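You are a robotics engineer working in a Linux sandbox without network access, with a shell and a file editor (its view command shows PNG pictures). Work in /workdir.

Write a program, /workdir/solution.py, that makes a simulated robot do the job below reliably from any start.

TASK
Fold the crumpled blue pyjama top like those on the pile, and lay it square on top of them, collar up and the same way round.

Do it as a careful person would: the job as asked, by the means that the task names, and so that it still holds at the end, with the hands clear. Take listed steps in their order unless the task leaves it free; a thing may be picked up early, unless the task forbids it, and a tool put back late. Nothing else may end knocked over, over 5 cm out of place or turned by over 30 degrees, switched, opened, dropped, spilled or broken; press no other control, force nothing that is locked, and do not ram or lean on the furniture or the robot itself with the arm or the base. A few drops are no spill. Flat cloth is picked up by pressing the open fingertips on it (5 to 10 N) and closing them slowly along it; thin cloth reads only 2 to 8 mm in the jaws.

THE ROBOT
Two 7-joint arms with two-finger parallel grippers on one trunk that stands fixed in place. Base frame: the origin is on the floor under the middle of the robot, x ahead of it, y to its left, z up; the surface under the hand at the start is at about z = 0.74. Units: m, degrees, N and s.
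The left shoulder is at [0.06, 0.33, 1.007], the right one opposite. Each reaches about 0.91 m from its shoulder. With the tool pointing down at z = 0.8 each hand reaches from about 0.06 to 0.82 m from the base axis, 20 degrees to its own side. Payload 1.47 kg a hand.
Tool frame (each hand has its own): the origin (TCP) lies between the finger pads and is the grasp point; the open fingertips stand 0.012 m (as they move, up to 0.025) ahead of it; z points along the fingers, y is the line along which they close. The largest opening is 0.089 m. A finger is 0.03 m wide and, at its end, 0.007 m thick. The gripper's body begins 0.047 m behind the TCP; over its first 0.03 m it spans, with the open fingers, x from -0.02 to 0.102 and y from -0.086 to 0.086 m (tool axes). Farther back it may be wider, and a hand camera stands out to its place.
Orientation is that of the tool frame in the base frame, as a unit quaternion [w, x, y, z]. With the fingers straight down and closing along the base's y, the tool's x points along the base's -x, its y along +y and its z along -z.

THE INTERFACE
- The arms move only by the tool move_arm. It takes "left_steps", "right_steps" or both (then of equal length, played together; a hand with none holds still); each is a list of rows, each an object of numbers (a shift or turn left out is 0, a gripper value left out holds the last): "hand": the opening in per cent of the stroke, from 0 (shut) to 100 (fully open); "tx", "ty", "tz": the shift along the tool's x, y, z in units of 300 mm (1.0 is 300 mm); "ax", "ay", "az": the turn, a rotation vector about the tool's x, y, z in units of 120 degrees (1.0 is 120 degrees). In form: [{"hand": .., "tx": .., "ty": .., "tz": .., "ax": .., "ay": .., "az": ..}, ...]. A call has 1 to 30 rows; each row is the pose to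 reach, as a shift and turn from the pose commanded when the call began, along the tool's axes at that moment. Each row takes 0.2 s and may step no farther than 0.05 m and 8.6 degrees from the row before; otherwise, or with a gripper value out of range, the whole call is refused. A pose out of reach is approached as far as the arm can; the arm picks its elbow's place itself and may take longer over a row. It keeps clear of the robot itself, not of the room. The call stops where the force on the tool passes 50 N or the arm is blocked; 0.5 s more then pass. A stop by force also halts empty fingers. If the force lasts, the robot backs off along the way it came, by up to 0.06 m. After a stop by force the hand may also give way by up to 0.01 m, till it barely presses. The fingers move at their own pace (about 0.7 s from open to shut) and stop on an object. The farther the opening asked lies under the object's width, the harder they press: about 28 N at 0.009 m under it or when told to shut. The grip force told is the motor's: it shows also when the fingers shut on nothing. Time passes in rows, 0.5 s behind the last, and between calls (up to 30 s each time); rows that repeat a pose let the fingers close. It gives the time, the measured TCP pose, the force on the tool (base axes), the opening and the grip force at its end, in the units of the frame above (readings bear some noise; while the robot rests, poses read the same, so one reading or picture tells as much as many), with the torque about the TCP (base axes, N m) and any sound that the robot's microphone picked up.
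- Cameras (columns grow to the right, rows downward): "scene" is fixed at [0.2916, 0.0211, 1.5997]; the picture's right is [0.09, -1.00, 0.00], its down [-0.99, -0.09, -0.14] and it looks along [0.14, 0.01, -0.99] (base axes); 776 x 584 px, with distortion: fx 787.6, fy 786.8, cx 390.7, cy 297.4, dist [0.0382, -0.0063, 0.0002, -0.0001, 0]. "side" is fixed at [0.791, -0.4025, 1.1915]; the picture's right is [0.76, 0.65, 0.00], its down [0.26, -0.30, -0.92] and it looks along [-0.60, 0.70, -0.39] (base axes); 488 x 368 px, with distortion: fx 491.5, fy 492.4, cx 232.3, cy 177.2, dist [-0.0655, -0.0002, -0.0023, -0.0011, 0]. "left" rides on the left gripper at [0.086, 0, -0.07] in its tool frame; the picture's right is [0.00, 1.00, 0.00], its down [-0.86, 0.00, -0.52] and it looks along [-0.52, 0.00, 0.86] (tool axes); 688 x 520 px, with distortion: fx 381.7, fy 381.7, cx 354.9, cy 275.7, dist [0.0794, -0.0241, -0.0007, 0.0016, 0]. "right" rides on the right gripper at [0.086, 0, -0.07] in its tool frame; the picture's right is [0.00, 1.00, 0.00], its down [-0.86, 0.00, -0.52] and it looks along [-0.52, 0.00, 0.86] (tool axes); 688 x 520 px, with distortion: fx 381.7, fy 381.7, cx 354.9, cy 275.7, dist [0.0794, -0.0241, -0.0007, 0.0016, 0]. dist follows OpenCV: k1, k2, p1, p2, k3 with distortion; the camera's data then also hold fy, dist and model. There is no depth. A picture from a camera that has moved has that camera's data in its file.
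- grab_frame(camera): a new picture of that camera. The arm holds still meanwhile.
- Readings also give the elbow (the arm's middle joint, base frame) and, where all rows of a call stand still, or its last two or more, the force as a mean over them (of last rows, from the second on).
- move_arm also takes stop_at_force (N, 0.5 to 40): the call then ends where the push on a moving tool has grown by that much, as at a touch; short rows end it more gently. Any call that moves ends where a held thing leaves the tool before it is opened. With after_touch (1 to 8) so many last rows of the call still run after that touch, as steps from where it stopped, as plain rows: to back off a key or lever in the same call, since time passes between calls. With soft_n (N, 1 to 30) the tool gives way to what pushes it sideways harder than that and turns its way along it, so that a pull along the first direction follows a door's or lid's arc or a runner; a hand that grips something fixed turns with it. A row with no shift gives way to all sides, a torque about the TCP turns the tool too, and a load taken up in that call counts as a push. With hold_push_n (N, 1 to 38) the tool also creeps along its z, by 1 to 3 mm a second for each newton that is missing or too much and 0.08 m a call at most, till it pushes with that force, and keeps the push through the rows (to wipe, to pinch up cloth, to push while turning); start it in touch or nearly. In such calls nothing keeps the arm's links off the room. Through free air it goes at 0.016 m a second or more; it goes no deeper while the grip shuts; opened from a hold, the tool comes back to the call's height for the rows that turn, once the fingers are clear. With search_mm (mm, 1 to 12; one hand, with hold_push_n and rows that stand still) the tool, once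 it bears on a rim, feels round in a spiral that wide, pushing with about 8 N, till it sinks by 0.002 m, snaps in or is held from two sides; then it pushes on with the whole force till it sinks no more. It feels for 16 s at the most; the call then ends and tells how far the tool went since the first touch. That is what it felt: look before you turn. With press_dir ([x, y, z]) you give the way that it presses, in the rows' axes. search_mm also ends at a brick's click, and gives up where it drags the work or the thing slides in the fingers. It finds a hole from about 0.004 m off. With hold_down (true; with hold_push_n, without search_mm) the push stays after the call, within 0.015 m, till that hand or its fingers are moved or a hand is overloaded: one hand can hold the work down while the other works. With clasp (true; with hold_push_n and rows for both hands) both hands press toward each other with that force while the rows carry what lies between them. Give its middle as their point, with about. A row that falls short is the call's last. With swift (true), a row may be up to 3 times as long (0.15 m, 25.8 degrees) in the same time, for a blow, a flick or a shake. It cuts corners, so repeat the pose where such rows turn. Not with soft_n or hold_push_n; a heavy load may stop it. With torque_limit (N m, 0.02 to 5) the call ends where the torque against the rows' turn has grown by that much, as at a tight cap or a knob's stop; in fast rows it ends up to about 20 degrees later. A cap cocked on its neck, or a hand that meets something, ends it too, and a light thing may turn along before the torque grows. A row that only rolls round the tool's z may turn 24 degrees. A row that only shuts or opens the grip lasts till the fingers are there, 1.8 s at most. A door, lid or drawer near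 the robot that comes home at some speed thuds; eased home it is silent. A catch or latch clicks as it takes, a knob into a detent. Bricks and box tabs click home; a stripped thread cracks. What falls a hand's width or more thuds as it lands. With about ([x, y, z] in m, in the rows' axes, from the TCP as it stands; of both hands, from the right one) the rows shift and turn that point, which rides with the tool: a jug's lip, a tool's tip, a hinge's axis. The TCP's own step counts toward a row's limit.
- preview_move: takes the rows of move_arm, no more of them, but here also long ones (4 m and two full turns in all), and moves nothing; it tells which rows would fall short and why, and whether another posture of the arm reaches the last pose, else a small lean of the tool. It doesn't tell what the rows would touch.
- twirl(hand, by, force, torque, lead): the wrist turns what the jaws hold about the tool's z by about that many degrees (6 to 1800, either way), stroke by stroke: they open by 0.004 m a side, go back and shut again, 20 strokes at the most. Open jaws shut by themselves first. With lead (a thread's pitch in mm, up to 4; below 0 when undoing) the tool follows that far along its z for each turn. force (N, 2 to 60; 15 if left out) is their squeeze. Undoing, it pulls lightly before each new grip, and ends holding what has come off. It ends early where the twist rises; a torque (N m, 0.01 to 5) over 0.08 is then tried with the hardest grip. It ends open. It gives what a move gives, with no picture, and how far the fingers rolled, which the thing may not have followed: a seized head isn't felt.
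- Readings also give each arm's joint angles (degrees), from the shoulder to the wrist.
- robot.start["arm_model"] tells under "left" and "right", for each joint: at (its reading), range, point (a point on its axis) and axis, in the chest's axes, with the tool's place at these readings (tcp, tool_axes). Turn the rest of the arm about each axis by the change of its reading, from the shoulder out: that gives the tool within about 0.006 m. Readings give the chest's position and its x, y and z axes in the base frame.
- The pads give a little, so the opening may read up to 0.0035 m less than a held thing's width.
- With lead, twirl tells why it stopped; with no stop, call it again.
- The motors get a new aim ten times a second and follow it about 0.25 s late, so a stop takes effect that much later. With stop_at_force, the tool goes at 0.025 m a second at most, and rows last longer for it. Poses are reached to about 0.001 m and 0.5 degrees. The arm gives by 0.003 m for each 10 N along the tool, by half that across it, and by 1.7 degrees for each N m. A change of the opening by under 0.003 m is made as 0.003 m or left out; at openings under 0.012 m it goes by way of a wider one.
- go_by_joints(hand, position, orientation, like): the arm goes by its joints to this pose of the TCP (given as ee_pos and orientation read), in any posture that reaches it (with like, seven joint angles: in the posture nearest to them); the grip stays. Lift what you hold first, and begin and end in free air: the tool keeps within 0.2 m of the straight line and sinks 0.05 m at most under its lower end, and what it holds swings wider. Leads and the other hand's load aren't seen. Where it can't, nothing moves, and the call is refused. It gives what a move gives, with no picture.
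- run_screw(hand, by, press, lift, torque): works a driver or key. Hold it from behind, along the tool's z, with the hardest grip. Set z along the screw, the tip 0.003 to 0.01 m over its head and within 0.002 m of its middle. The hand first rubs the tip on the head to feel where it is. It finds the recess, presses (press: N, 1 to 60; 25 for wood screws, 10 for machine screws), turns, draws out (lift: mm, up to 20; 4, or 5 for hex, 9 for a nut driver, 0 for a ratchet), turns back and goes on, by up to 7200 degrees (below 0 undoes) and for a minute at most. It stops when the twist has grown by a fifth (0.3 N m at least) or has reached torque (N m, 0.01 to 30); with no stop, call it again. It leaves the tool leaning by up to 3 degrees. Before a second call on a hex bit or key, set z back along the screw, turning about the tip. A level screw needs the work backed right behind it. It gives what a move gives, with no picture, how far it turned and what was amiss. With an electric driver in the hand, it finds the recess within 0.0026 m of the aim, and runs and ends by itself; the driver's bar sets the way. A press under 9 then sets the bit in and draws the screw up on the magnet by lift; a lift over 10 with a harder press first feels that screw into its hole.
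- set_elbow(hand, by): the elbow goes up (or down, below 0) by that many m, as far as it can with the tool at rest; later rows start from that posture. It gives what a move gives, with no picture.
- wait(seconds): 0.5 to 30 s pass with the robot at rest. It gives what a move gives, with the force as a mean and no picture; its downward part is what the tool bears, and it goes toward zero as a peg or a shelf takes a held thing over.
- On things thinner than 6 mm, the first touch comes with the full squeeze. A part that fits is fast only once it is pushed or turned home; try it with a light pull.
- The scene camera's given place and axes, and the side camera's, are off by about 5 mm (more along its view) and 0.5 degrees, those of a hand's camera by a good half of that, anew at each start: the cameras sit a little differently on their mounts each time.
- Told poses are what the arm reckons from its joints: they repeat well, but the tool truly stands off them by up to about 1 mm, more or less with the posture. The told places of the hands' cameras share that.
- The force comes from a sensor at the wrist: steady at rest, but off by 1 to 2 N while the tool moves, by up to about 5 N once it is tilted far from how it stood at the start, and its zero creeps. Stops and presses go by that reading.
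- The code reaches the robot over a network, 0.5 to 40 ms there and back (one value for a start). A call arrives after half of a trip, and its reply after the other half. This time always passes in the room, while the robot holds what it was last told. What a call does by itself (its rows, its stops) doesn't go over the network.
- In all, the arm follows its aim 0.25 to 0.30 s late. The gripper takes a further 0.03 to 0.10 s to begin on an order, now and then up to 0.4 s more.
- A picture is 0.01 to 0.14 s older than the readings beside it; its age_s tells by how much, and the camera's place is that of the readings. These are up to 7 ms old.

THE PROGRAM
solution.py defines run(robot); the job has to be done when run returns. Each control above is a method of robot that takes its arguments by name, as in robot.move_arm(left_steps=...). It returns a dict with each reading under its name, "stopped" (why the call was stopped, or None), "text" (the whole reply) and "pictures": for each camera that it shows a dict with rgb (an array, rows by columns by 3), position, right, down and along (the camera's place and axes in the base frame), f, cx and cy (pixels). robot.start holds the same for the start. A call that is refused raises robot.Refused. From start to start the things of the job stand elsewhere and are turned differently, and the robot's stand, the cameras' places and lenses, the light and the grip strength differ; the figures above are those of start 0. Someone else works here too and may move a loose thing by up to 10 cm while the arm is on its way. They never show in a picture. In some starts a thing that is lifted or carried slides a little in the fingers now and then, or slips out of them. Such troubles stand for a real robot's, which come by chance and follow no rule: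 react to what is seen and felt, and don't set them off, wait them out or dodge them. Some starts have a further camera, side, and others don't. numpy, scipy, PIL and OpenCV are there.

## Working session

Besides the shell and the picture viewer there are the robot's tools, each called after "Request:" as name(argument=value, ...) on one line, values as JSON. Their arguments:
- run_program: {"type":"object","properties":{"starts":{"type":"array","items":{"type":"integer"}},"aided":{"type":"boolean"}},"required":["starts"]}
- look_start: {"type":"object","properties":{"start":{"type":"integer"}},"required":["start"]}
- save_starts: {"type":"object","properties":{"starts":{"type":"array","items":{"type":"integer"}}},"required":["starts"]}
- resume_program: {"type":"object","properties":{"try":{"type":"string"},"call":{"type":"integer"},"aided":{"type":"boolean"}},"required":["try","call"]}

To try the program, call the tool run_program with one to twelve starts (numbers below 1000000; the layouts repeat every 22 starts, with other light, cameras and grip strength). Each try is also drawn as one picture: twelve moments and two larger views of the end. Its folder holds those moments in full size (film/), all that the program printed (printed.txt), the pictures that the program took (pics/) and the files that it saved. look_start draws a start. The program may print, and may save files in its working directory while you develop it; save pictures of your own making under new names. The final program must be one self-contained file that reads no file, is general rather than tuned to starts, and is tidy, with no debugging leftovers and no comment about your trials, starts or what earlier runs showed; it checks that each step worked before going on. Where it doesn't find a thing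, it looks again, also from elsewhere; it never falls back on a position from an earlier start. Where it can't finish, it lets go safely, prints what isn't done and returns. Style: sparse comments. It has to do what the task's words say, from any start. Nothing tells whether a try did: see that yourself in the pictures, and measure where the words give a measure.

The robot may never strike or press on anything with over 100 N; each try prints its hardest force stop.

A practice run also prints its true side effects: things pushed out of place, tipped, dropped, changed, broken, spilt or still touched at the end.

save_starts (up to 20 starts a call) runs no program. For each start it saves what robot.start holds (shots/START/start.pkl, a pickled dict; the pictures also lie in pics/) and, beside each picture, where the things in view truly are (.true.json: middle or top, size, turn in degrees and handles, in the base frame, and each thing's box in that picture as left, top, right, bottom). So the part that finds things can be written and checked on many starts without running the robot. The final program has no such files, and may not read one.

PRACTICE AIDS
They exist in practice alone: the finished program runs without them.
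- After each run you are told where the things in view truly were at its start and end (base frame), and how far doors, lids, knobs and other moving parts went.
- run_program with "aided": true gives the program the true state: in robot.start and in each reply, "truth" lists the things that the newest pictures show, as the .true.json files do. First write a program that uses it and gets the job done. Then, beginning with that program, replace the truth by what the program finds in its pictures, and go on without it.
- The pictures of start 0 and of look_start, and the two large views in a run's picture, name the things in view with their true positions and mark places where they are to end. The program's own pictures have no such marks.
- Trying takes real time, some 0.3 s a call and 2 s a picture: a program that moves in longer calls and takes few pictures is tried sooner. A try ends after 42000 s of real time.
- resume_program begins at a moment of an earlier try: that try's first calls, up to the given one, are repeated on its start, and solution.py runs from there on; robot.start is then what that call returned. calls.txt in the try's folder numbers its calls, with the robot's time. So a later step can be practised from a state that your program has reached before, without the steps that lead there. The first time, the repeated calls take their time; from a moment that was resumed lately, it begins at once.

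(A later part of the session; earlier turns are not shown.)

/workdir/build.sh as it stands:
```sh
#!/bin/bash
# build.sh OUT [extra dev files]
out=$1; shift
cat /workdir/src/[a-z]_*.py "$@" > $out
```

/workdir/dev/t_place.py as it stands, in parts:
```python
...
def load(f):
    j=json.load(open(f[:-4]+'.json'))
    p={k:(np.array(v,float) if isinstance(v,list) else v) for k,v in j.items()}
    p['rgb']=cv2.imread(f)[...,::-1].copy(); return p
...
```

Request:
run_program(starts=[0,1,3,9,12,4], aided=true)

```text
start 0: the program ran to its end; ended at 480 s after 301 calls; force stops 0; side effects: none; picture: runs/011_start0/film.png
truly, at the start (base frame, m): blue pyjama top middle [0.495, 0.055, 0.766], its own corners (two of the hem, then the upper outer ends) [[0.513, 0.049, 0.741], [0.477, 0.105, 0.741], [0.453, 0.141, 0.745], [0.564, -0.016, 0.741]], the middle of its top edge [0.49, 0.17, 0.741], 24% lying open; folded green pyjama top middle [0.451, -0.315, 0.771], turned -89.0 degrees; folded yellow pyjama top middle [0.45, -0.323, 0.75], turned -91.0 degrees
truly, at the end (base frame, m): blue pyjama top middle [0.605, 0.139, 0.745], its own corners (two of the hem, then the upper outer ends) [[0.651, -0.118, 0.754], [0.39, -0.006, 0.742], [0.432, 0.29, 0.741], [0.754, 0.201, 0.754]], the middle of its top edge [0.68, 0.32, 0.745], 90% lying open
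The top is not folded and stacked: time

start 1: the program ran to its end; ended at 470 s after 275 calls; force stops 0; side effects: none; picture: runs/011_start1/film.png
truly, at the start (base frame, m): blue pyjama top middle [0.627, 0.295, 0.766], its own corners (two of the hem, then the upper outer ends) [[0.645, 0.293, 0.741], [0.6, 0.341, 0.741], [0.57, 0.371, 0.745], [0.708, 0.238, 0.741]], the middle of its top edge [0.6, 0.407, 0.741], 24% lying open; folded green pyjama top middle [0.551, -0.065, 0.771], turned -89.0 degrees; folded yellow pyjama top middle [0.55, -0.073, 0.75], turned -91.0 degrees
truly, at the end (base frame, m): blue pyjama top middle [0.613, 0.261, 0.747], its own corners (two of the hem, then the upper outer ends) [[0.806, 0.308, 0.764], [0.741, 0.181, 0.749], [0.481, 0.28, 0.764], [0.615, 0.453, 0.741]], the middle of its top edge [0.42, 0.296, 0.742], 65% lying open
The top is not folded and stacked: time

start 3: the program ran to its end; ended at 488 s after 306 calls; force stops 0; side effects: none; picture: runs/011_start3/film.png
truly, at the start (base frame, m): blue pyjama top middle [0.409, 0.034, 0.766], its own corners (two of the hem, then the upper outer ends) [[0.425, 0.024, 0.741], [0.403, 0.087, 0.741], [0.388, 0.126, 0.745], [0.46, -0.051, 0.741]], the middle of its top edge [0.43, 0.147, 0.741], 24% lying open; folded green pyjama top middle [0.401, -0.365, 0.771], turned -89.0 degrees; folded yellow pyjama top middle [0.4, -0.373, 0.75], turned -91.0 degrees
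truly, at the end (base frame, m): blue pyjama top middle [0.446, 0.081, 0.747], its own corners (two of the hem, then the upper outer ends) [[0.451, -0.132, 0.743], [0.326, 0.012, 0.763], [0.363, 0.294, 0.762], [0.648, -0.036, 0.748]], the middle of its top edge [0.576, 0.203, 0.742], 77% lying open
The top is not folded and stacked: time

start 9: the program ran to its end; ended at 449 s after 258 calls; force stops 0; side effects: none; picture: runs/011_start9/film.png
truly, at the start (base frame, m): blue pyjama top middle [0.636, -0.296, 0.766], its own corners (two of the hem, then the upper outer ends) [[0.653, -0.302, 0.741], [0.618, -0.245, 0.741], [0.595, -0.21, 0.745], [0.703, -0.368, 0.741]], the middle of its top edge [0.632, -0.181, 0.741], 24% lying open; folded green pyjama top middle [0.601, -0.665, 0.771], turned -89.0 degrees; folded yellow pyjama top middle [0.6, -0.674, 0.75], turned -91.0 degrees
truly, at the end (base frame, m): blue pyjama top middle [0.648, -0.179, 0.745], its own corners (two of the hem, then the upper outer ends) [[0.713, 0.028, 0.751], [0.849, -0.214, 0.747], [0.657, -0.395, 0.749], [0.433, -0.047, 0.743]], the middle of its top edge [0.484, -0.285, 0.742], 83% lying open
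The top is not folded and stacked: time

start 12: the program ran to its end; ended at 483 s after 289 calls; force stops 0; side effects: none; picture: runs/011_start12/film.png
truly, at the start (base frame, m): blue pyjama top middle [0.685, 0.281, 0.766], its own corners (two of the hem, then the upper outer ends) [[0.701, 0.271, 0.741], [0.682, 0.335, 0.741], [0.669, 0.375, 0.745], [0.731, 0.194, 0.741]], the middle of its top edge [0.713, 0.393, 0.741], 24% lying open; folded green pyjama top middle [0.701, -0.115, 0.771], turned -89.0 degrees; folded yellow pyjama top middle [0.7, -0.124, 0.75], turned -91.0 degrees
truly, at the end (base frame, m): blue pyjama top middle [0.76, 0.229, 0.75], its own corners (two of the hem, then the upper outer ends) [[0.835, -0.01, 0.759], [0.648, 0.222, 0.742], [0.806, 0.441, 0.762], [0.579, 0.127, 0.743]], the middle of its top edge [0.722, 0.342, 0.742], 45% lying open
The top is not folded and stacked: time

start 4: the program ran to its end; ended at 460 s after 298 calls; force stops 0; side effects: none; picture: runs/011_start4/film.png
truly, at the start (base frame, m): blue pyjama top middle [0.522, 0.078, 0.766], its own corners (two of the hem, then the upper outer ends) [[0.539, 0.07, 0.741], [0.51, 0.13, 0.741], [0.492, 0.168, 0.745], [0.581, -0.001, 0.741]], the middle of its top edge [0.532, 0.193, 0.741], 24% lying open; folded green pyjama top middle [0.551, -0.315, 0.771], turned -89.0 degrees; folded yellow pyjama top middle [0.55, -0.323, 0.75], turned -91.0 degrees
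truly, at the end (base frame, m): blue pyjama top middle [0.566, 0.107, 0.748], its own corners (two of the hem, then the upper outer ends) [[0.368, 0.09, 0.751], [0.362, 0.104, 0.748], [0.691, 0.112, 0.761], [0.662, 0.105, 0.776]], the middle of its top edge [0.762, 0.119, 0.742], 52% lying open
The top is not folded and stacked: time
```

```bash
cd /workdir; for k in 0 1 3; do echo "=== $k"; grep -v '^   #\|PICS\|FOUND\|truth\|^FIT\|   hold\|out of reach: row' runs/011_start$k/log.txt | cut -c1-200; done
```

```text
=== 0
BOX centre [0.448, -0.315] axis 1.3 w 0.174 l 0.210 fill 0.96 spill 0.004
SURVEY edge 0.247 height 0.74 pile 0.7802 {'name': 'folded green pyjama top', 'centre': [0.451, -0.315, 0.771], 'size': [0.189, 0.229, 0.021], 'yaw': -89.0, 'tilt': 0, 'foot_top_z': [0.761, 0.782]}
ACT cost 0.2 strip L(0.575,-0.021 -118 -0,0) -> L(0.359,-0.156 -118 19,23) on -130 keys 4 r150
ACT cost 14.2 ends L(0.612,0.127 -35 0,-0) R(0.346,-0.153 -28 0,0) -> L(0.764,0.219 -11 1,-0) R(0.607,-0.214 -5 -28,10) on -20 keys 4 r698
ACT cost 30.0 hem1+hem-1 L(0.524,0.209 -111 0,-0) R(0.425,-0.035 39 0,0) -> L(0.301,0.076 -70 28,10) R(0.384,-0.157 80 10,2) on -160 keys 4 r1255
       ['left hand out of reach, approached as far as the arm can: row 1']
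READY foldable True rough 9.3 corners [0.001, 0.043, 0.008, 0.053] neck 0.006 hem 0.014
FLAT at call 74
ACT cost 0.2 fold L(0.560,0.223 22 0,0) R(0.296,0.098 22 0,0) -> L(0.603,0.118 22 -12,32) R(0.332,0.008 22 -16,36) on -68 keys 6 r1752
       ['left hand out of reach, approached as far as the arm can: row 1']
       ['right hand out of reach, approached as far as the arm can: row 1']
ACT cost 0.3  L(0.638,-0.124 18 10,3) R(0.382,-0.169 18 0,0) -> L(0.587,0.030 18 13,-18) R(0.352,-0.077 18 12,-38) on 108 keys 6 r2027
       ['right hand out of reach, approached as far as the arm can: row 1']
BOX centre [0.51, 0.03] axis 20.3 w 0.175 l 0.428 fill 0.97 spill 0.012
STRIP at call 105
ACT cost 2.5  L(0.301,0.017 -85 1,-15) R(0.344,-0.100 -70 -9,23) -> L(0.648,0.140 -85 -23,-24) R(0.696,0.030 -70 -6,26) on 20 keys 6 r2359
       ['left hand out of reach, approached as far as the arm can: row 1']
BOX centre [0.609, 0.064] axis 19.5 w 0.181 l 0.216 fill 0.96 spill 0.006
BUNDLE at call 121
BOX centre [0.448, -0.315] axis 1.1 w 0.175 l 0.210 fill 0.96 spill 0.003
   shape fault 0.49
ACT cost 0.8  L(0.513,0.030 110 23,8) -> L(0.357,-0.317 -89 30,1) on -179 keys 4 r2806
BOX centre [0.464, -0.314] axis 15.8 w 0.205 l 0.232 fill 0.89 spill 0.021
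   shape fault 1.77
   place fault 4.06 off [0.016, 0.001] 14.7 out [0.015, 0.049] in [0.041, 0.023] motif [-0.005, 0.016]
   shape fault 1.77
SET DOWN <run_path>.Trouble: the top does not lie neatly on the pile
ACT cost 0.1 strip R(0.525,-0.199 -10 0,-0) -> R(0.392,0.219 -10 13,-20) on 120 keys 4 r3440
SET DOWN <run_path>.Trouble: the cloth is not in the fingers
ACT cost 0.1 strip R(0.527,-0.205 -12 0,-0) -> R(0.392,0.219 -12 13,-20) on 120 keys 4 r4079
ACT cost 14.3 ends L(0.380,0.200 39 0,0) R(0.511,-0.169 35 0,0) -> L(0.764,0.199 -0 3,0) R(0.607,-0.234 -5 -28,10) on -20 keys 4 r4745
ACT cost 0.0 strip L(0.509,-0.063 -67 0,0) -> L(0.359,-0.176 -67 19,23) on -130 keys 4 r5479
ACT cost 14.3 ends L(0.615,0.170 -35 0,-0) R(0.377,-0.170 -30 0,0) -> L(0.764,0.199 -20 3,0) R(0.607,-0.234 -15 -28,10) on -20 keys 4 r5984
ACT cost 33.9 hem1+hem-1 L(0.500,0.181 -110 0,-0) R(0.409,-0.063 40 0,0) -> L(0.300,0.068 -70 28,10) R(0.381,-0.162 80 9,2) on -160 keys 4 r6440
       ['left hand out of reach, approached as far as the arm can: row 1']
ACT cost 38.9 hem-1+cuff-1 L(0.582,0.233 -16 0,-0) R(0.288,0.086 27 0,0) -> L(0.773,0.186 21 4,-2) R(0.635,-0.094 65 -21,12) on -27 keys 4 r6795
       ['left hand out of reach, approached as far as the arm can: row 1']
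       ['right hand out of reach, approached as far as the arm can: row 1']
READY foldable True rough 25.0 corners [0.006, 0.08, 0.013, 0.021] neck 0.007 hem 0.005
ACT cost 25.7 hem-1+cuff-1 L(0.435,0.278 44 0,0) R(0.403,0.012 75 0,0) -> L(0.405,0.309 26 8,-5) R(0.298,0.075 57 25,-16) on 147 keys 4 r7217
SET DOWN <run_path>.GiveUp: time
END 479.5 {'name': 'blue pyjama top', 'centre': [0.605, 0.139, 0.745], 'corners': [[0.805, 0.227, 0.755], [0.455, 0.315, 0.748], [0.379, -0.001, 0.743], [0.659, -0.128, 0.743]], 'top_z': 0.772, 'own_c
=== 1
BOX centre [0.55, -0.067] axis 2.4 w 0.174 l 0.212 fill 0.96 spill 0.003
SURVEY edge 0.355 height 0.7395 pile 0.7807 {'name': 'folded green pyjama top', 'centre': [0.551, -0.065, 0.771], 'size': [0.189, 0.229, 0.021], 'yaw': -89.0, 'tilt': 0, 'foot_top_z': [0.761, 0.782]}
ACT cost 0.2 strip L(0.726,0.235 37 0,0) -> L(0.440,0.061 37 15,26) on -120 keys 4 r154
ACT cost 24.9 ends L(0.597,0.430 -12 0,-0) R(0.425,0.055 -23 0,0) -> L(0.695,0.530 12 -9,0) R(0.695,0.070 1 10,3) on -0 keys 4 r666
       ['left hand out of reach, approached as far as the arm can: row 1']
ACT cost 49.7 hem1+hem-1 L(0.436,0.410 46 0,0) R(0.441,0.139 121 0,0) -> L(0.798,0.299 25 7,-0) R(0.712,0.060 100 12,3) on -20 keys 4 r1280
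ACT cost 42.8 hem-1+cuff-1 L(0.442,0.091 13 0,0) R(0.715,0.050 164 14,-4) -> L(0.787,0.349 -93 4,0) R(0.677,0.108 58 26,-12) on -17 keys 4 r1817
READY foldable True rough 51.7 corners [0.014, -0.003, 0.047, 0.0] neck 0.015 hem 0.038
ACT cost 40.2 hem1+cuff1 L(0.813,0.367 -56 11,-16) R(0.708,0.088 79 4,20) -> L(0.795,0.350 -61 8,-15) R(0.667,0.092 73 -6,25) on -17 keys 4 r2349
       ['left hand out of reach, approached as far as the arm can: row 1']
READY foldable True rough 0.0 corners [0.005, -0.003, 0.002, 0.0] neck 0.006 hem 0.001
FLAT at call 112
ACT cost 0.4 fold L(0.378,0.437 81 0,0) R(0.391,0.134 81 0,0) -> L(0.595,0.403 81 -35,5) R(0.490,0.119 81 -28,7) on -9 keys 6 r3060
       ['left hand out of reach, approached as far as the arm can: row 1']
ACT cost 1.2  L(0.811,0.352 63 9,18) R(0.675,0.082 78 2,10) -> L(0.599,0.403 63 16,15) R(0.580,0.102 78 30,2) on 168 keys 6 r3426
       ['left hand out of reach, approached as far as the arm can: row 1']
BOX centre [0.578, 0.285] axis 76.8 w 0.183 l 0.438 fill 0.97 spill 0.004
STRIP at call 141
ACT cost 6.8  L(0.597,0.069 -13 -10,2) R(0.467,0.099 32 17,11) -> L(0.657,0.327 -13 -19,-37) R(0.512,0.344 32 21,16) on 77 keys 7 r3769
       ['right hand out of reach, approached as far as the arm can: row 1']
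BOX centre [0.574, 0.287] axis 76.8 w 0.186 l 0.232 fill 0.94 spill 0.002
BUNDLE at call 159
BOX centre [0.55, -0.067] axis 3.1 w 0.173 l 0.212 fill 0.96 spill 0.003
   shape fault 0.45
ACT cost 0.4  R(0.549,0.180 -13 5,23) -> R(0.451,-0.072 93 20,1) on -177 keys 4 r4227
BOX centre [0.564, -0.074] axis -3.6 w 0.179 l 0.246 fill 0.88 spill 0.008
   shape fault 1.05
   place fault 1.82 off [0.014, -0.007] -6.6 out [0.022, 0.021] in [0.014, 0.023] motif [-0.011, 0.008]
   shape fault 1.05
ACT cost 0.1  L(0.447,-0.066 -94 24,-1) -> L(0.438,-0.075 -84 30,3) on -174 keys 4 r4578
BOX centre [0.556, -0.062] axis -1.9 w 0.185 l 0.267 fill 0.83 spill 0.013
   shape fault 2.05
   place fault 1.87 off [0.005, 0.004] -5.0 out [0.022, 0.017] in [-0.007, 0.015] motif [-0.038, 0.001]
   shape fault 2.05
SET DOWN <run_path>.Trouble: the top does not lie neatly on the pile
ACT cost 1.6 strip L(0.686,-0.141 -78 5,-24) -> L(0.440,0.061 -78 29,18) on -120 keys 4 r5483
ACT cost 25.0 ends L(0.645,0.439 -43 0,-0) R(0.429,0.087 -29 0,0) -> L(0.695,0.530 -11 -9,0) R(0.695,0.070 2 10,3) on -0 keys 4 r6067
ACT cost 44.8 hem1+hem-1 L(0.381,0.418 46 0,0) R(0.387,0.137 121 0,0) -> L(0.799,0.298 24 7,-0) R(0.706,0.051 99 11,2) on -20 keys 4 r6464
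READY foldable True rough 18.9 corners [0.031, 0.033, 0.028, 0.017] neck 0.002 hem 0.032
FLAT at call 259
ACT cost 1.2 fold L(0.425,0.081 -20 0,0) R(0.707,0.037 -5 10,-1) -> L(0.494,0.267 -20 -14,-37) R(0.737,0.129 -5 22,16) on 70 keys 6 r6817
ACT cost 0.0  L(0.624,0.440 -23 0,-0) -> L(0.551,0.266 -23 16,37) on -113 keys 6 r7082
SET DOWN <run_path>.GiveUp: time
END 469.9 {'name': 'blue pyjama top', 'centre': [0.613, 0.261, 0.747], 'corners': [[0.829, 0.314, 0.749], [0.543, 0.441, 0.744], [0.395, 0.211, 0.75], [0.76, 0.114, 0.745]], 'top_z': 0.784, 'own_corne
=== 3
BOX centre [0.405, -0.361] axis 2.0 w 0.175 l 0.217 fill 0.96 spill 0.004
SURVEY edge 0.199 height 0.7398 pile 0.7808 {'name': 'folded green pyjama top', 'centre': [0.401, -0.365, 0.771], 'size': [0.189, 0.229, 0.021], 'yaw': -89.0, 'tilt': 0, 'foot_top_z': [0.761, 0.782]}
ACT cost 0.2 strip L(0.476,-0.052 21 0,0) -> L(0.356,-0.176 21 19,23) on -130 keys 4 r159
       ['left hand out of reach, approached as far as the arm can: row 1']
ACT cost 13.3 ends L(0.574,0.148 -35 0,-0) R(0.338,-0.173 -26 0,0) -> L(0.746,0.179 -19 -0,1) R(0.589,-0.254 -9 -28,10) on -20 keys 4 r698
ACT cost 28.2 hem1+hem-1 L(0.456,0.146 -138 0,-0) R(0.376,-0.100 -63 0,0) -> L(0.256,0.053 -90 26,15) R(0.378,-0.156 -15 8,5) on -150 keys 4 r1295
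       ['left hand out of reach, approached as far as the arm can: row 1']
READY foldable True rough 2.5 corners [0.014, 0.029, 0.017, 0.042] neck 0.007 hem 0.001
FLAT at call 82
ACT cost 0.2 fold L(0.477,0.268 33 0,0) R(0.254,0.080 33 0,0) -> L(0.552,0.153 33 -22,33) R(0.307,-0.001 33 -22,33) on -57 keys 6 r1734
       ['left hand out of reach, approached as far as the arm can: row 1']
       ['right hand out of reach, approached as far as the arm can: row 1']
ACT cost 0.3  L(0.647,-0.062 30 0,0) R(0.387,-0.149 30 0,0) -> L(0.563,0.085 30 9,-23) R(0.340,-0.065 30 20,-35) on 120 keys 6 r1989
BOX centre [0.47, 0.056] axis 32.3 w 0.170 l 0.428 fill 0.96 spill 0.015
STRIP at call 112
ACT cost 2.9  L(0.269,-0.002 -28 13,-7) R(0.328,-0.095 -58 -13,21) -> L(0.565,0.196 -28 -27,-32) R(0.640,0.101 -58 -10,24) on 32 keys 6 r2327
BOX centre [0.561, 0.113] axis 30.1 w 0.180 l 0.206 fill 0.95 spill 0.006
BUNDLE at call 127
BOX centre [0.405, -0.361] axis 1.9 w 0.175 l 0.217 fill 0.96 spill 0.004
   shape fault 1.1
ACT cost 2.6  L(0.478,0.064 105 17,25) -> L(0.319,-0.364 -110 30,-12) on -178 keys 4 r2771
       ['left hand out of reach, approached as far as the arm can: row 4 (row 4: the arm would meet the other arm; short by 0.027 m and 0.0 degrees)']
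BOX centre [0.416, -0.353] axis 3.3 w 0.185 l 0.229 fill 0.95 spill 0.006
   shape fault 0.49
   place fault 1.4 off [0.011, 0.008] 1.4 out [0.012, 0.017] in [0.013, 0.01] motif [-0.002, 0.012]
   shape fault 0.49
ACT cost 6.2  R(0.307,-0.359 -87 0,0) -> R(0.302,-0.367 -89 -5,-0) on -179 keys 4 r3430
BOX centre [0.396, -0.365] axis 1.6 w 0.187 l 0.230 fill 0.95 spill 0.006
   shape fault 0.5
   place fault 1.26 off [-0.009, -0.004] -0.3 out [0.015, 0.012] in [0.01, 0.003] motif [-0.011, 0.01]
   shape fault 0.5
ACT cost 5.9  R(0.287,-0.368 -88 0,0) -> R(0.307,-0.366 -89 -5,-0) on -179 keys 4 r3953
BOX centre [0.405, -0.364] axis 12.5 w 0.201 l 0.243 fill 0.85 spill 0.016
   shape fault 1.36
   place fault 3.23 off [-0.0, -0.002] 10.6 out [0.007, 0.039] in [0.013, 0.018] motif [-0.032, 0.013]
   shape fault 1.36
SET DOWN <run_path>.Trouble: the top does not lie neatly on the pile
ACT cost 0.1 strip R(0.469,-0.257 -9 0,-0) -> R(0.425,0.216 -9 9,-16) on 110 keys 4 r4480
SET DOWN <run_path>.Trouble: the cloth is not in the fingers
ACT cost 0.1 strip R(0.469,-0.255 -9 0,-0) -> R(0.425,0.216 -9 9,-16) on 110 keys 4 r4681
SET DOWN <run_path>.Trouble: the cloth is not in the fingers
ACT cost 0.1 strip R(0.468,-0.254 -13 0,-0) -> R(0.425,0.216 -13 9,-16) on 110 keys 4 r4897
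ACT cost 15.8 hem-1+cuff-1 L(0.593,-0.097 28 0,0) R(0.439,-0.199 -28 0,0) -> L(0.427,0.329 50 10,-14) R(0.258,0.082 -6 22,-20) on 137 keys 4 r6176
ACT cost 36.6 hem-1+cuff-1 L(0.388,0.262 43 -7,-7) R(0.288,0.132 29 9,5) -> L(0.710,0.195 89 -9,-13) R(0.754,-0.091 75 3,11) on 13 keys 4 r6519
ACT cost 30.4 hem1+cuff1 L(0.717,0.178 -42 0,-0) R(0.733,-0.016 90 0,20) -> L(0.399,0.337 -72 10,-8) R(0.258,0.039 60 35,-1) on 147 keys 4 r6987
READY foldable True rough 263.8 corners [0.077, 0.009, 0.06, 0.019] neck 0.003 hem 0.083
ACT cost 39.9 cuff1+cuff-1 L(0.350,0.273 35 0,0) R(0.643,-0.028 52 0,0) -> L(0.417,0.212 -11 11,1) R(0.408,-0.183 6 11,-2) on 180 keys 4 r7330
SET DOWN <run_path>.GiveUp: time
END 487.9 {'name': 'blue pyjama top', 'centre': [0.446, 0.081, 0.747], 'corners': [[0.655, -0.049, 0.744], [0.551, 0.252, 0.742], [0.324, 0.269, 0.746], [0.406, -0.126, 0.745]], 'top_z': 0.776, 'own_c
```

```bash
cd /workdir; for k in 9 12 4; do echo "=== $k"; grep -v '^   #\|PICS\|FOUND\|truth\|^FIT\|   hold\|out of reach: row' runs/011_start$k/log.txt | cut -c1-200; done; ./build.sh /tmp/lib.py; cat dev/looks.py dev/maps.py
```

```text
=== 9
BOX centre [0.597, -0.662] axis 1.9 w 0.173 l 0.209 fill 0.97 spill 0.004
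SURVEY edge 0.401 height 0.7394 pile 0.7804 {'name': 'folded green pyjama top', 'centre': [0.601, -0.665, 0.771], 'size': [0.189, 0.229, 0.021], 'yaw': -89.0, 'tilt': 0, 'foot_top_z': [0.761, 0.782]}
ACT cost 0.1 strip R(0.718,-0.368 47 0,0) -> R(0.507,0.216 47 4,-2) on 110 keys 4 r150
ACT cost 28.0 ends L(0.493,0.218 40 0,0) R(0.656,-0.113 23 0,0) -> L(0.714,0.166 23 -7,-2) R(0.794,-0.287 7 6,1) on 10 keys 4 r710
ACT cost 0.1 strip R(0.580,-0.084 73 0,0) -> R(0.507,0.216 73 4,-2) on 110 keys 4 r1469
       ['right hand out of reach, approached as far as the arm can: row 1']
ACT cost 27.9 ends L(0.516,0.217 20 0,0) R(0.706,-0.178 48 0,0) -> L(0.714,0.166 5 -7,-2) R(0.794,-0.287 32 6,1) on 10 keys 4 r1902
ACT cost 71.9 hem1+cuff1 L(0.706,0.157 -143 0,-0) R(0.482,0.027 40 0,0) -> L(0.710,-0.001 -58 6,1) R(0.840,-0.272 125 17,3) on 17 keys 4 r2395
       ['right hand out of reach, approached as far as the arm can: row 1']
ACT cost 53.4 hem-1+cuff-1 L(0.734,-0.029 -63 7,-13) R(0.852,-0.239 42 18,17) -> L(0.742,0.095 -72 -0,-16) R(0.857,-0.209 34 22,14) on 7 keys 4 r3152
       ['right hand out of reach, approached as far as the arm can: row 1']
SET DOWN <run_path>.Trouble: stopped in row 1 (right hand): the held thing left the tool; the commanded pose is now the measured one
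ACT cost 0.2 strip R(0.616,0.093 -1 0,-0) -> R(0.507,0.216 -1 4,-2) on 110 keys 4 r3812
       ['right hand out of reach, approached as far as the arm can: row 1']
ACT cost 73.1 cuff1+cuff-1 L(0.516,0.207 25 0,0) R(0.605,-0.181 -21 0,0) -> L(0.731,0.042 14 6,-2) R(0.747,-0.333 -31 -4,-0) on -0 keys 4 r4292
       ['right hand out of reach, approached as far as the arm can: row 1']
ACT cost 88.6 hem1+cuff1 L(0.727,0.050 -13 5,-1) R(0.540,-0.170 -68 0,0) -> L(0.695,0.019 45 -0,-2) R(0.792,-0.272 -9 6,0) on 17 keys 4 r4769
ACT cost 27.9 ends L(0.697,0.052 -19 0,-0) R(0.532,-0.302 -17 0,0) -> L(0.714,0.166 16 -7,-2) R(0.794,-0.287 18 6,1) on 10 keys 4 r5552
       ['right hand out of reach, approached as far as the arm can: row 1']
ACT cost 0.3 strip R(0.615,-0.213 101 0,0) -> R(0.507,0.216 101 4,-2) on 110 keys 4 r6143
       ['right hand out of reach, approached as far as the arm can: row 1']
       ['right hand out of reach, approached as far as the arm can: row 10 (row 10: joint 1 at its end (1 is at the shoulder); short by 0.036 m and 2.0 degrees)']
       ['right hand out of reach, approached as far as the arm can: row 3 (row 3: joint 1 at its end (1 is at the shoulder); short by 0.02 m and 0.0 degrees)']
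ACT cost 28.0 ends L(0.560,0.060 37 0,0) R(0.688,-0.287 -1 0,0) -> L(0.714,0.166 27 -7,-2) R(0.794,-0.287 -11 6,1) on 10 keys 4 r6445
ACT cost 51.2 hem1+hem-1 L(0.477,0.022 -107 0,-0) R(0.538,-0.241 -32 0,0) -> L(0.725,0.021 -90 5,-3) R(0.851,-0.198 -15 22,9) on 30 keys 4 r6931
READY foldable True rough 69.7 corners [0.028, 0.005, 0.029, 0.06] neck 0.013 hem 0.033
ACT cost 47.3 hem1+cuff1 L(0.723,0.031 11 5,1) R(0.451,-0.057 26 0,0) -> L(0.776,0.094 98 14,5) R(0.847,-0.171 113 22,3) on 7 keys 4 r7288
SET DOWN <run_path>.GiveUp: time
END 449.1 {'name': 'blue pyjama top', 'centre': [0.648, -0.179, 0.745], 'corners': [[0.887, -0.213, 0.758], [0.724, 0.054, 0.752], [0.433, -0.047, 0.743], [0.646, -0.398, 0.752]], 'top_z': 0.767, 'own
=== 12
BOX centre [0.705, -0.117] axis 1.2 w 0.173 l 0.212 fill 0.97 spill 0.003
SURVEY edge 0.505 height 0.7399 pile 0.78 {'name': 'folded green pyjama top', 'centre': [0.701, -0.115, 0.771], 'size': [0.189, 0.229, 0.021], 'yaw': -89.0, 'tilt': 0, 'foot_top_z': [0.761, 0.782]}
ACT cost 0.3 strip L(0.749,0.187 12 0,0) -> L(0.675,0.010 12 3,9) on -90 keys 4 r159
ACT cost 65.9 ends L(0.653,0.390 1 0,0) R(0.660,0.009 -14 0,0) -> L(0.830,0.450 0 16,3) R(0.830,-0.010 -15 33,3) on -0 keys 4 r696
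READY foldable True rough 2521.4 corners [0.006, 0.034, 0.002, 0.013] neck 0.083 hem 0.001
ACT cost 101.2 hem1+hem-1 L(0.542,0.324 82 0,0) R(0.581,0.047 97 0,0) -> L(0.912,0.245 43 41,-19) R(0.778,0.020 58 25,-2) on -30 keys 4 r1576
ACT cost 83.5 hem-1+cuff-1 L(0.526,0.079 -23 5,-2) R(0.784,0.009 -7 25,-3) -> L(0.853,0.279 -111 20,-7) R(0.792,0.029 -96 47,-19) on -7 keys 4 r2025
READY foldable True rough 382.1 corners [0.004, 0.022, 0.016, 0.0] neck 0.037 hem 0.006
ACT cost 90.7 hem-1+cuff-1 L(0.528,0.310 70 0,0) R(0.583,-0.005 100 0,0) -> L(0.870,0.319 44 25,-5) R(0.785,0.021 74 26,2) on -17 keys 4 r2689
ACT cost 82.1 hem-1+cuff-1 L(0.527,0.350 58 0,0) R(0.574,0.069 89 0,0) -> L(0.863,0.285 32 23,-3) R(0.781,0.023 62 24,3) on -7 keys 4 r3312
READY foldable True rough 31.3 corners [0.046, 0.035, 0.036, 0.0] neck 0.008 hem 0.022
ACT cost 106.7 hem1+cuff1 L(0.892,0.298 -7 30,-4) R(0.799,-0.010 39 19,16) -> L(0.841,0.297 -9 17,-3) R(0.741,0.007 37 6,19) on -7 keys 4 r3915
READY foldable True rough 2.2 corners [0.013, 0.041, 0.001, 0.002] neck 0.006 hem 0.002
FLAT at call 149
ACT cost 0.7 fold L(0.527,0.364 73 0,0) R(0.527,0.019 88 0,0) -> L(0.623,0.356 73 -29,2) R(0.624,0.015 88 -11,3) on -2 keys 6 r4549
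ACT cost 0.6  L(0.534,0.322 73 0,0) -> L(0.630,0.314 73 -27,1) on -2 keys 6 r4831
ACT cost 3.1  L(0.836,0.315 39 15,13) R(0.769,0.010 69 9,23) -> L(0.715,0.334 39 24,11) R(0.673,0.024 69 20,21) on 174 keys 6 r5162
       ['right hand out of reach, approached as far as the arm can: row 1']
BOX centre [0.666, 0.195] axis 84.5 w 0.156 l 0.434 fill 0.95 spill 0.012
STRIP at call 193
ACT cost 25.0  L(0.607,-0.004 -171 25,4) R(0.696,-0.013 99 -7,39) -> L(0.621,0.190 -159 14,-41) R(0.719,0.174 99 13,37) on 84 keys 7 r5646
BOX centre [0.688, 0.134] axis 83.2 w 0.169 l 0.226 fill 0.94 spill 0.007
BUNDLE at call 211
BOX centre [0.706, -0.142] axis 1.9 w 0.172 l 0.213 fill 0.96 spill 0.003
   shape fault 0.56
ACT cost 0.4  R(0.676,0.028 -7 3,24) -> R(0.610,-0.146 92 20,1) on -178 keys 4 r6165
BOX centre [0.725, -0.144] axis -3.6 w 0.185 l 0.252 fill 0.83 spill 0.028
   shape fault 2.31
   place fault 3.29 off [0.019, -0.002] -5.5 out [0.029, 0.04] in [0.015, 0.012] motif [-0.023, 0.006]
   shape fault 2.31
SET DOWN <run_path>.Trouble: the top does not lie neatly on the pile
ACT cost 21.6 strip R(0.823,-0.245 29 13,7) -> R(0.527,0.276 29 24,2) on 130 keys 4 r6550
ACT cost 67.5 ends L(0.527,0.270 41 0,0) R(0.798,-0.021 34 21,14) -> L(0.830,0.450 -2 16,3) R(0.830,-0.010 -9 37,-1) on -0 keys 4 r6994
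       ['right hand out of reach, approached as far as the arm can: row 1']
ACT cost 0.3 strip L(0.608,0.130 -63 0,0) -> L(0.675,-0.010 -63 4,8) on -90 keys 4 r7627
SET DOWN <run_path>.GiveUp: time
END 482.7 {'name': 'blue pyjama top', 'centre': [0.76, 0.229, 0.75], 'corners': [[0.856, 0.432, 0.756], [0.793, 0.45, 0.751], [0.578, 0.117, 0.742], [0.834, -0.011, 0.748]], 'top_z': 0.785, 'own_corne
=== 4
BOX centre [0.547, -0.318] axis 1.4 w 0.175 l 0.214 fill 0.96 spill 0.003
SURVEY edge 0.349 height 0.7392 pile 0.78 {'name': 'folded green pyjama top', 'centre': [0.551, -0.315, 0.771], 'size': [0.189, 0.229, 0.021], 'yaw': -89.0, 'tilt': 0, 'foot_top_z': [0.761, 0.782]}
ACT cost 0.2 strip L(0.594,-0.011 26 0,0) -> L(0.434,-0.179 26 15,26) on -120 keys 4 r159
       ['left hand out of reach, approached as far as the arm can: row 1']
ACT cost 20.3 ends L(0.583,0.187 -25 0,-0) R(0.420,-0.183 -22 0,0) -> L(0.734,0.250 -2 -6,-1) R(0.734,-0.210 1 -5,2) on -0 keys 4 r682
ACT cost 40.9 hem1+hem-1 L(0.479,0.131 -73 0,0) R(0.483,-0.134 92 0,0) -> L(0.445,0.256 -85 10,-2) R(0.398,0.012 80 28,-6) on 170 keys 4 r1239
READY foldable True rough 8.1 corners [0.006, 0.047, 0.003, 0.047] neck 0.008 hem 0.007
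FLAT at call 78
ACT cost 0.2 fold L(0.399,-0.009 -14 0,0) R(0.623,-0.094 -14 0,0) -> L(0.422,0.085 -14 -9,-39) R(0.659,0.056 -14 5,-5) on 76 keys 6 r1697
ACT cost 0.0  L(0.760,0.243 -9 0,-0) -> L(0.739,0.109 -9 10,17) on -99 keys 6 r1989
ACT cost 0.0  L(0.472,0.267 -9 0,-0) -> L(0.456,0.171 -9 6,39) on -99 keys 6 r2300
BOX centre [0.6, 0.093] axis -13.6 w 0.178 l 0.423 fill 0.98 spill 0.005
STRIP at call 123
ACT cost 2.2  L(0.422,0.201 76 -5,-19) R(0.391,0.071 61 7,13) -> L(0.777,0.115 76 4,-22) R(0.737,-0.017 61 3,17) on -14 keys 6 r2580
BOX centre [0.706, 0.067] axis -15.0 w 0.179 l 0.212 fill 0.95 spill 0.006
BUNDLE at call 138
BOX centre [0.547, -0.318] axis 1.8 w 0.174 l 0.214 fill 0.96 spill 0.004
   shape fault 0.67
ACT cost 0.6  R(0.610,0.093 75 23,-6) -> R(0.458,-0.320 -88 15,0) on -178 keys 4 r3022
BOX centre [0.575, -0.307] axis -10.9 w 0.193 l 0.243 fill 0.87 spill 0.009
   shape fault 0.99
   place fault 2.44 off [0.028, 0.01] -12.7 out [0.02, 0.022] in [0.044, 0.034] motif [-0.032, -0.031]
   shape fault 0.99
ACT cost 0.9  R(0.462,-0.285 79 22,-14) -> R(0.433,-0.332 96 16,-9) on -175 keys 4 r3548
BOX centre [0.547, -0.326] axis -4.0 w 0.199 l 0.259 fill 0.82 spill 0.010
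   shape fault 1.55
   place fault 2.8 off [-0.0, -0.008] -5.8 out [0.025, 0.034] in [-0.005, 0.013] motif [-0.048, -0.043]
   shape fault 1.55
SET DOWN <run_path>.Trouble: the top does not lie neatly on the pile
ACT cost 0.1 strip R(0.668,-0.419 46 0,0) -> R(0.401,0.196 46 19,-23) on 130 keys 4 r4146
ACT cost 20.5 ends L(0.411,0.182 36 0,0) R(0.670,-0.174 71 0,0) -> L(0.719,0.270 0 -9,-1) R(0.719,-0.190 35 -6,2) on -0 keys 4 r4576
       ['right hand out of reach, approached as far as the arm can: row 1']
ACT cost 69.7 cuff1+cuff-1 L(0.738,0.263 -24 0,-0) R(0.443,-0.065 -34 0,0) -> L(0.412,0.261 18 9,1) R(0.411,-0.146 7 12,-1) on 180 keys 4 r5162
ACT cost 37.6 hem1+hem-1 L(0.702,0.191 -74 0,-0) R(0.708,-0.083 91 -0,0) -> L(0.381,0.227 -76 9,2) R(0.378,-0.030 89 18,-2) on 180 keys 4 r5957
READY foldable True rough 0.6 corners [0.002, 0.034, 0.005, 0.004] neck 0.006 hem 0.008
FLAT at call 266
ACT cost 1.1 fold L(0.659,0.333 5 -5,-0) R(0.383,0.246 -10 -20,3) -> L(0.678,0.119 5 -4,19) R(0.387,0.150 -10 -23,38) on -85 keys 6 r6549
       ['right hand out of reach, approached as far as the arm can: row 1']
ACT cost 0.3  L(0.373,-0.036 1 0,0) R(0.656,-0.072 1 0,0) -> L(0.371,0.061 1 -4,-26) R(0.653,0.087 1 6,-1) on 91 keys 6 r6823
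BOX centre [0.56, 0.104] axis 2.3 w 0.184 l 0.422 fill 0.97 spill 0.011
STRIP at call 296
ACT cost 2.5  L(0.360,0.163 92 1,-20) R(0.365,0.035 92 -1,20) -> L(0.723,0.177 92 -8,-22) R(0.728,0.049 92 4,23) on 2 keys 6 r7040
SET DOWN <run_path>.GiveUp: time
END 459.7 {'name': 'blue pyjama top', 'centre': [0.566, 0.107, 0.748], 'corners': [[0.745, 0.021, 0.751], [0.75, 0.218, 0.749], [0.334, 0.177, 0.746], [0.337, 0.024, 0.742]], 'top_z': 0.776, 'own_corn
import sys,glob,os,re
sys.path.insert(0,'/tmp'); sys.path.insert(0,'/workdir/dev')
from lib import *
from tools import load
def looks(d):
    """(name, pictures, edge) for each two-hand look after the survey"""
    fs=sorted(f for f in glob.glob(d+'/pics/*.png') if f.endswith(('left.png','right.png')))
    m=re.search(r'SURVEY edge (\S+)',open(d+'/log.txt').read())
    if not m: return
    num=[int(os.path.basename(f)[:3]) for f in fs]; groups=[]; i=0
    while i<len(fs)-1:
        if num[i]>15 and num[i+1]==num[i]+1 and 'left' in fs[i] and 'right' in fs[i+1]:
            if groups and num[i]-groups[-1][-1][0]<=3: groups[-1]+=[(num[i],fs[i]),(num[i+1],fs[i+1])]
            else: groups.append([(num[i],fs[i]),(num[i+1],fs[i+1])])
            i+=2
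        else: i+=1
    for g in groups: yield f'{d[-7:]} {g[0][0]}', [load(f) for _,f in g], float(m[1])
def colour(view):
    return np.dstack([view.layer(lambda c: c[..., k].astype(np.float32)) for k in (2, 1, 0)]).astype(np.uint8)
if __name__=='__main__':
    ims=[]
    for d in sorted(glob.glob('/workdir/runs/'+sys.argv[1])):
        for name,pics,edge in looks(d):
            v=Map(pics,0.746); mask=solid((v.layer(blueness)>0.5)&(MAP_X>edge)[:,None]); b=Blob(mask,edge)
            if b.area<0.07: continue
            w=np.where(v.seen,v.layer(print_warmth),-1); c=b.with_motif(w); ins=b.distance<-0.005
            im=colour(v); cv2.polylines(im,[np.int32(to_cells(c.outline))],True,(0,255,255),1)
            if c.motif is not None: cv2.circle(im,tuple(np.int32(to_cells(c.motif)).tolist()),14,(0,0,255),2)
            u,r=np.int32(to_cells(b.centre)); im=cv2.copyMakeBorder(im,200,200,200,200,0)[r+40:r+360,u+40:u+360][::-1,::-1].copy()
            cv2.putText(im,f'{name} n{((w>np.median(w[ins])+0.13)&ins).sum()}',(3,16),0,0.55,(255,255,255),2); ims.append(cv2.resize(im,(220,220),interpolation=cv2.INTER_AREA))
    while len(ims)%9: ims.append(ims[0]*0)
    cv2.imwrite('/workdir/view/a.png',np.vstack([np.hstack(ims[i:i+9]) for i in range(0,len(ims),9)]))
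import sys, glob, cv2, numpy as np
d = sys.argv[1]
pat = sys.argv[2] if len(sys.argv) > 2 else 'act'
cols = int(sys.argv[3]) if len(sys.argv) > 3 else 4
fs = sorted(glob.glob(d + '/m*_act.png'))
last = sorted(glob.glob(d + '/m*_blue.png'))[-1]
if not fs or last > fs[-1]: fs.append(last)
if pat != 'act': fs = sorted(glob.glob(d + f'/m*_{pat}.png'))
ims = []
for f in fs:
    im = cv2.imread(f)[30:430, 20:440].copy()
    cv2.putText(im, f.split('/')[-1][:3], (3, 16), 0, 0.55, (255, 255, 255), 2)
    ims.append(im)
while len(ims) % cols: ims.append(ims[0] * 0)
cv2.imwrite('view/a.png' if len(sys.argv) < 5 else sys.argv[4], np.vstack([np.hstack(ims[i:i + cols]) for i in range(0, len(ims), cols)]))
```

```bash
cd /workdir; cat dev/show.py; grep -n 'PICS' runs/011_start0/log.txt | head -30; ls runs/011_start0/pics | grep -v json | tr '\n' ' ' | cut -c1-2500; ls runs/011_start0/m*png | xargs -n1 basename | tr '\n' ' '
```

```text
import sys,glob
sys.path.insert(0,'/workdir/dev')
from tools import *
# show.py run cams cols width [from to]
run,cams,cols,w=sys.argv[1],sys.argv[2].split(','),int(sys.argv[3]),int(sys.argv[4])
fs=[f for r in run.split(',') for f in sorted(glob.glob(f'/workdir/runs/{r}/pics/*.png')) if f[:-4].split('_')[-1] in cams]
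if len(sys.argv)>5:
    fs=[f for f in fs if int(sys.argv[5])<=int(os.path.basename(f)[:3])<=int(sys.argv[6])]
sheet([cv2.imread(f) for f in fs],cols,w,'/workdir/view/a.png',[f.split('/')[-3][4:]+' '+f.split('/')[-1][:-4] for f in fs])
print(len(fs))
37:PICS before release 35
53:PICS hang 49
55:PICS before release 52
77:PICS hang 67
79:PICS before release 70
91:PICS flat 76
104:PICS before release 87
119:PICS before release 100
128:PICS strip 107
139:PICS before release 117
146:PICS bundle 123
164:PICS before release 140
172:PICS placed 148
234:PICS before release 200
251:PICS hang 215
253:PICS before release 218
272:PICS before release 237
290:PICS hang 253
292:PICS before release 256
315:PICS hang 274
317:PICS before release 277
341:PICS hang 294
343:PICS before release 297
000_left.png 000_right.png 000_scene.png 000_side.png 005_left.png 006_right.png 008_left.png 009_right.png 019_right.png 021_right.png 029_left.png 030_right.png 043_scene.png 044_side.png 048_left.png 049_right.png 060_scene.png 061_side.png 063_scene.png 064_side.png 068_left.png 069_right.png 081_scene.png 082_side.png 084_scene.png 085_side.png 088_left.png 089_right.png 090_scene.png 091_side.png 102_scene.png 103_side.png 106_left.png 107_right.png 117_scene.png 118_side.png 122_left.png 123_right.png 124_scene.png 125_side.png 135_scene.png 136_side.png 139_left.png 140_right.png 141_scene.png 142_side.png 145_right.png 147_right.png 160_scene.png 161_side.png 165_right.png 167_right.png 168_scene.png 169_side.png 172_left.png 173_right.png 198_left.png 199_right.png 224_scene.png 225_side.png 228_left.png 229_right.png 240_scene.png 241_side.png 243_scene.png 244_side.png 247_left.png 248_right.png 251_left.png 252_right.png 263_scene.png 264_side.png 267_left.png 268_right.png 280_scene.png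 281_side.png 283_scene.png 284_side.png 287_left.png 288_right.png 290_left.png 291_right.png 302_scene.png 303_side.png 305_scene.png 306_side.png 309_left.png 310_right.png 323_scene.png 324_side.png 326_scene.png 327_side.png 330_left.png 331_right.png 
m01_blue.png m02_pile.png m03_pile.png m04_clear.png m05_blue.png m06_act.png m07_blue.png m08_act.png m09_blue.png m10_act.png m11_blue.png m12_act.png m13_blue.png m14_act.png m15_blue.png m16_act.png m17_blue.png m18_pile.png m19_act.png m20_blue.png m21_blue.png m22_act.png m23_blue.png m24_act.png m25_blue.png m26_act.png m27_blue.png m28_act.png m29_blue.png m30_act.png m31_blue.png m32_act.png m33_blue.png m34_act.png m35_blue.png m36_act.png 
```

```bash
cd /workdir; python - <<'E'
import cv2,glob,numpy as np
ims=[]
for k in (0,1,3,12,4):
    d=f'runs/011_start{k}'
    import re
    log=open(d+'/log.txt').read()
    fs=sorted(glob.glob(d+'/m*.png'))
    i=[j for j,f in enumerate(fs) if 'pile' in f][2]
    row=[]
    for f in fs[i:i+7]:
        im=cv2.imread(f)
        if 'pile' in f: continue
        im=im[:, :]
        m=np.load(f[:-len(f.split('_')[-1])-1]+'.npz')['mask'] if 'blue' in f else None
        b=(im[...,0].astype(int)-im[...,2]>15)
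        ys,xs=np.nonzero(cv2.erode(b.astype(np.uint8),np.ones((5,5))))
        cy,cx=int(np.median(ys)),int(np.median(xs))
        im=cv2.copyMakeBorder(im,100,100,100,100,0)[cy:cy+200,cx:cx+200]
        im=cv2.resize(im,(300,300),interpolation=cv2.INTER_CUBIC)
        cv2.putText(im,f'{k} '+f.split('/')[-1][:-4],(3,16),0,0.55,(255,255,255),2)
        row.append(im)
    while len(row)<6: row.append(row[0]*0)
    ims.append(np.hstack(row[:6]))
cv2.imwrite('view/a.png',np.vstack(ims))
E
```

```text
(no output)
```

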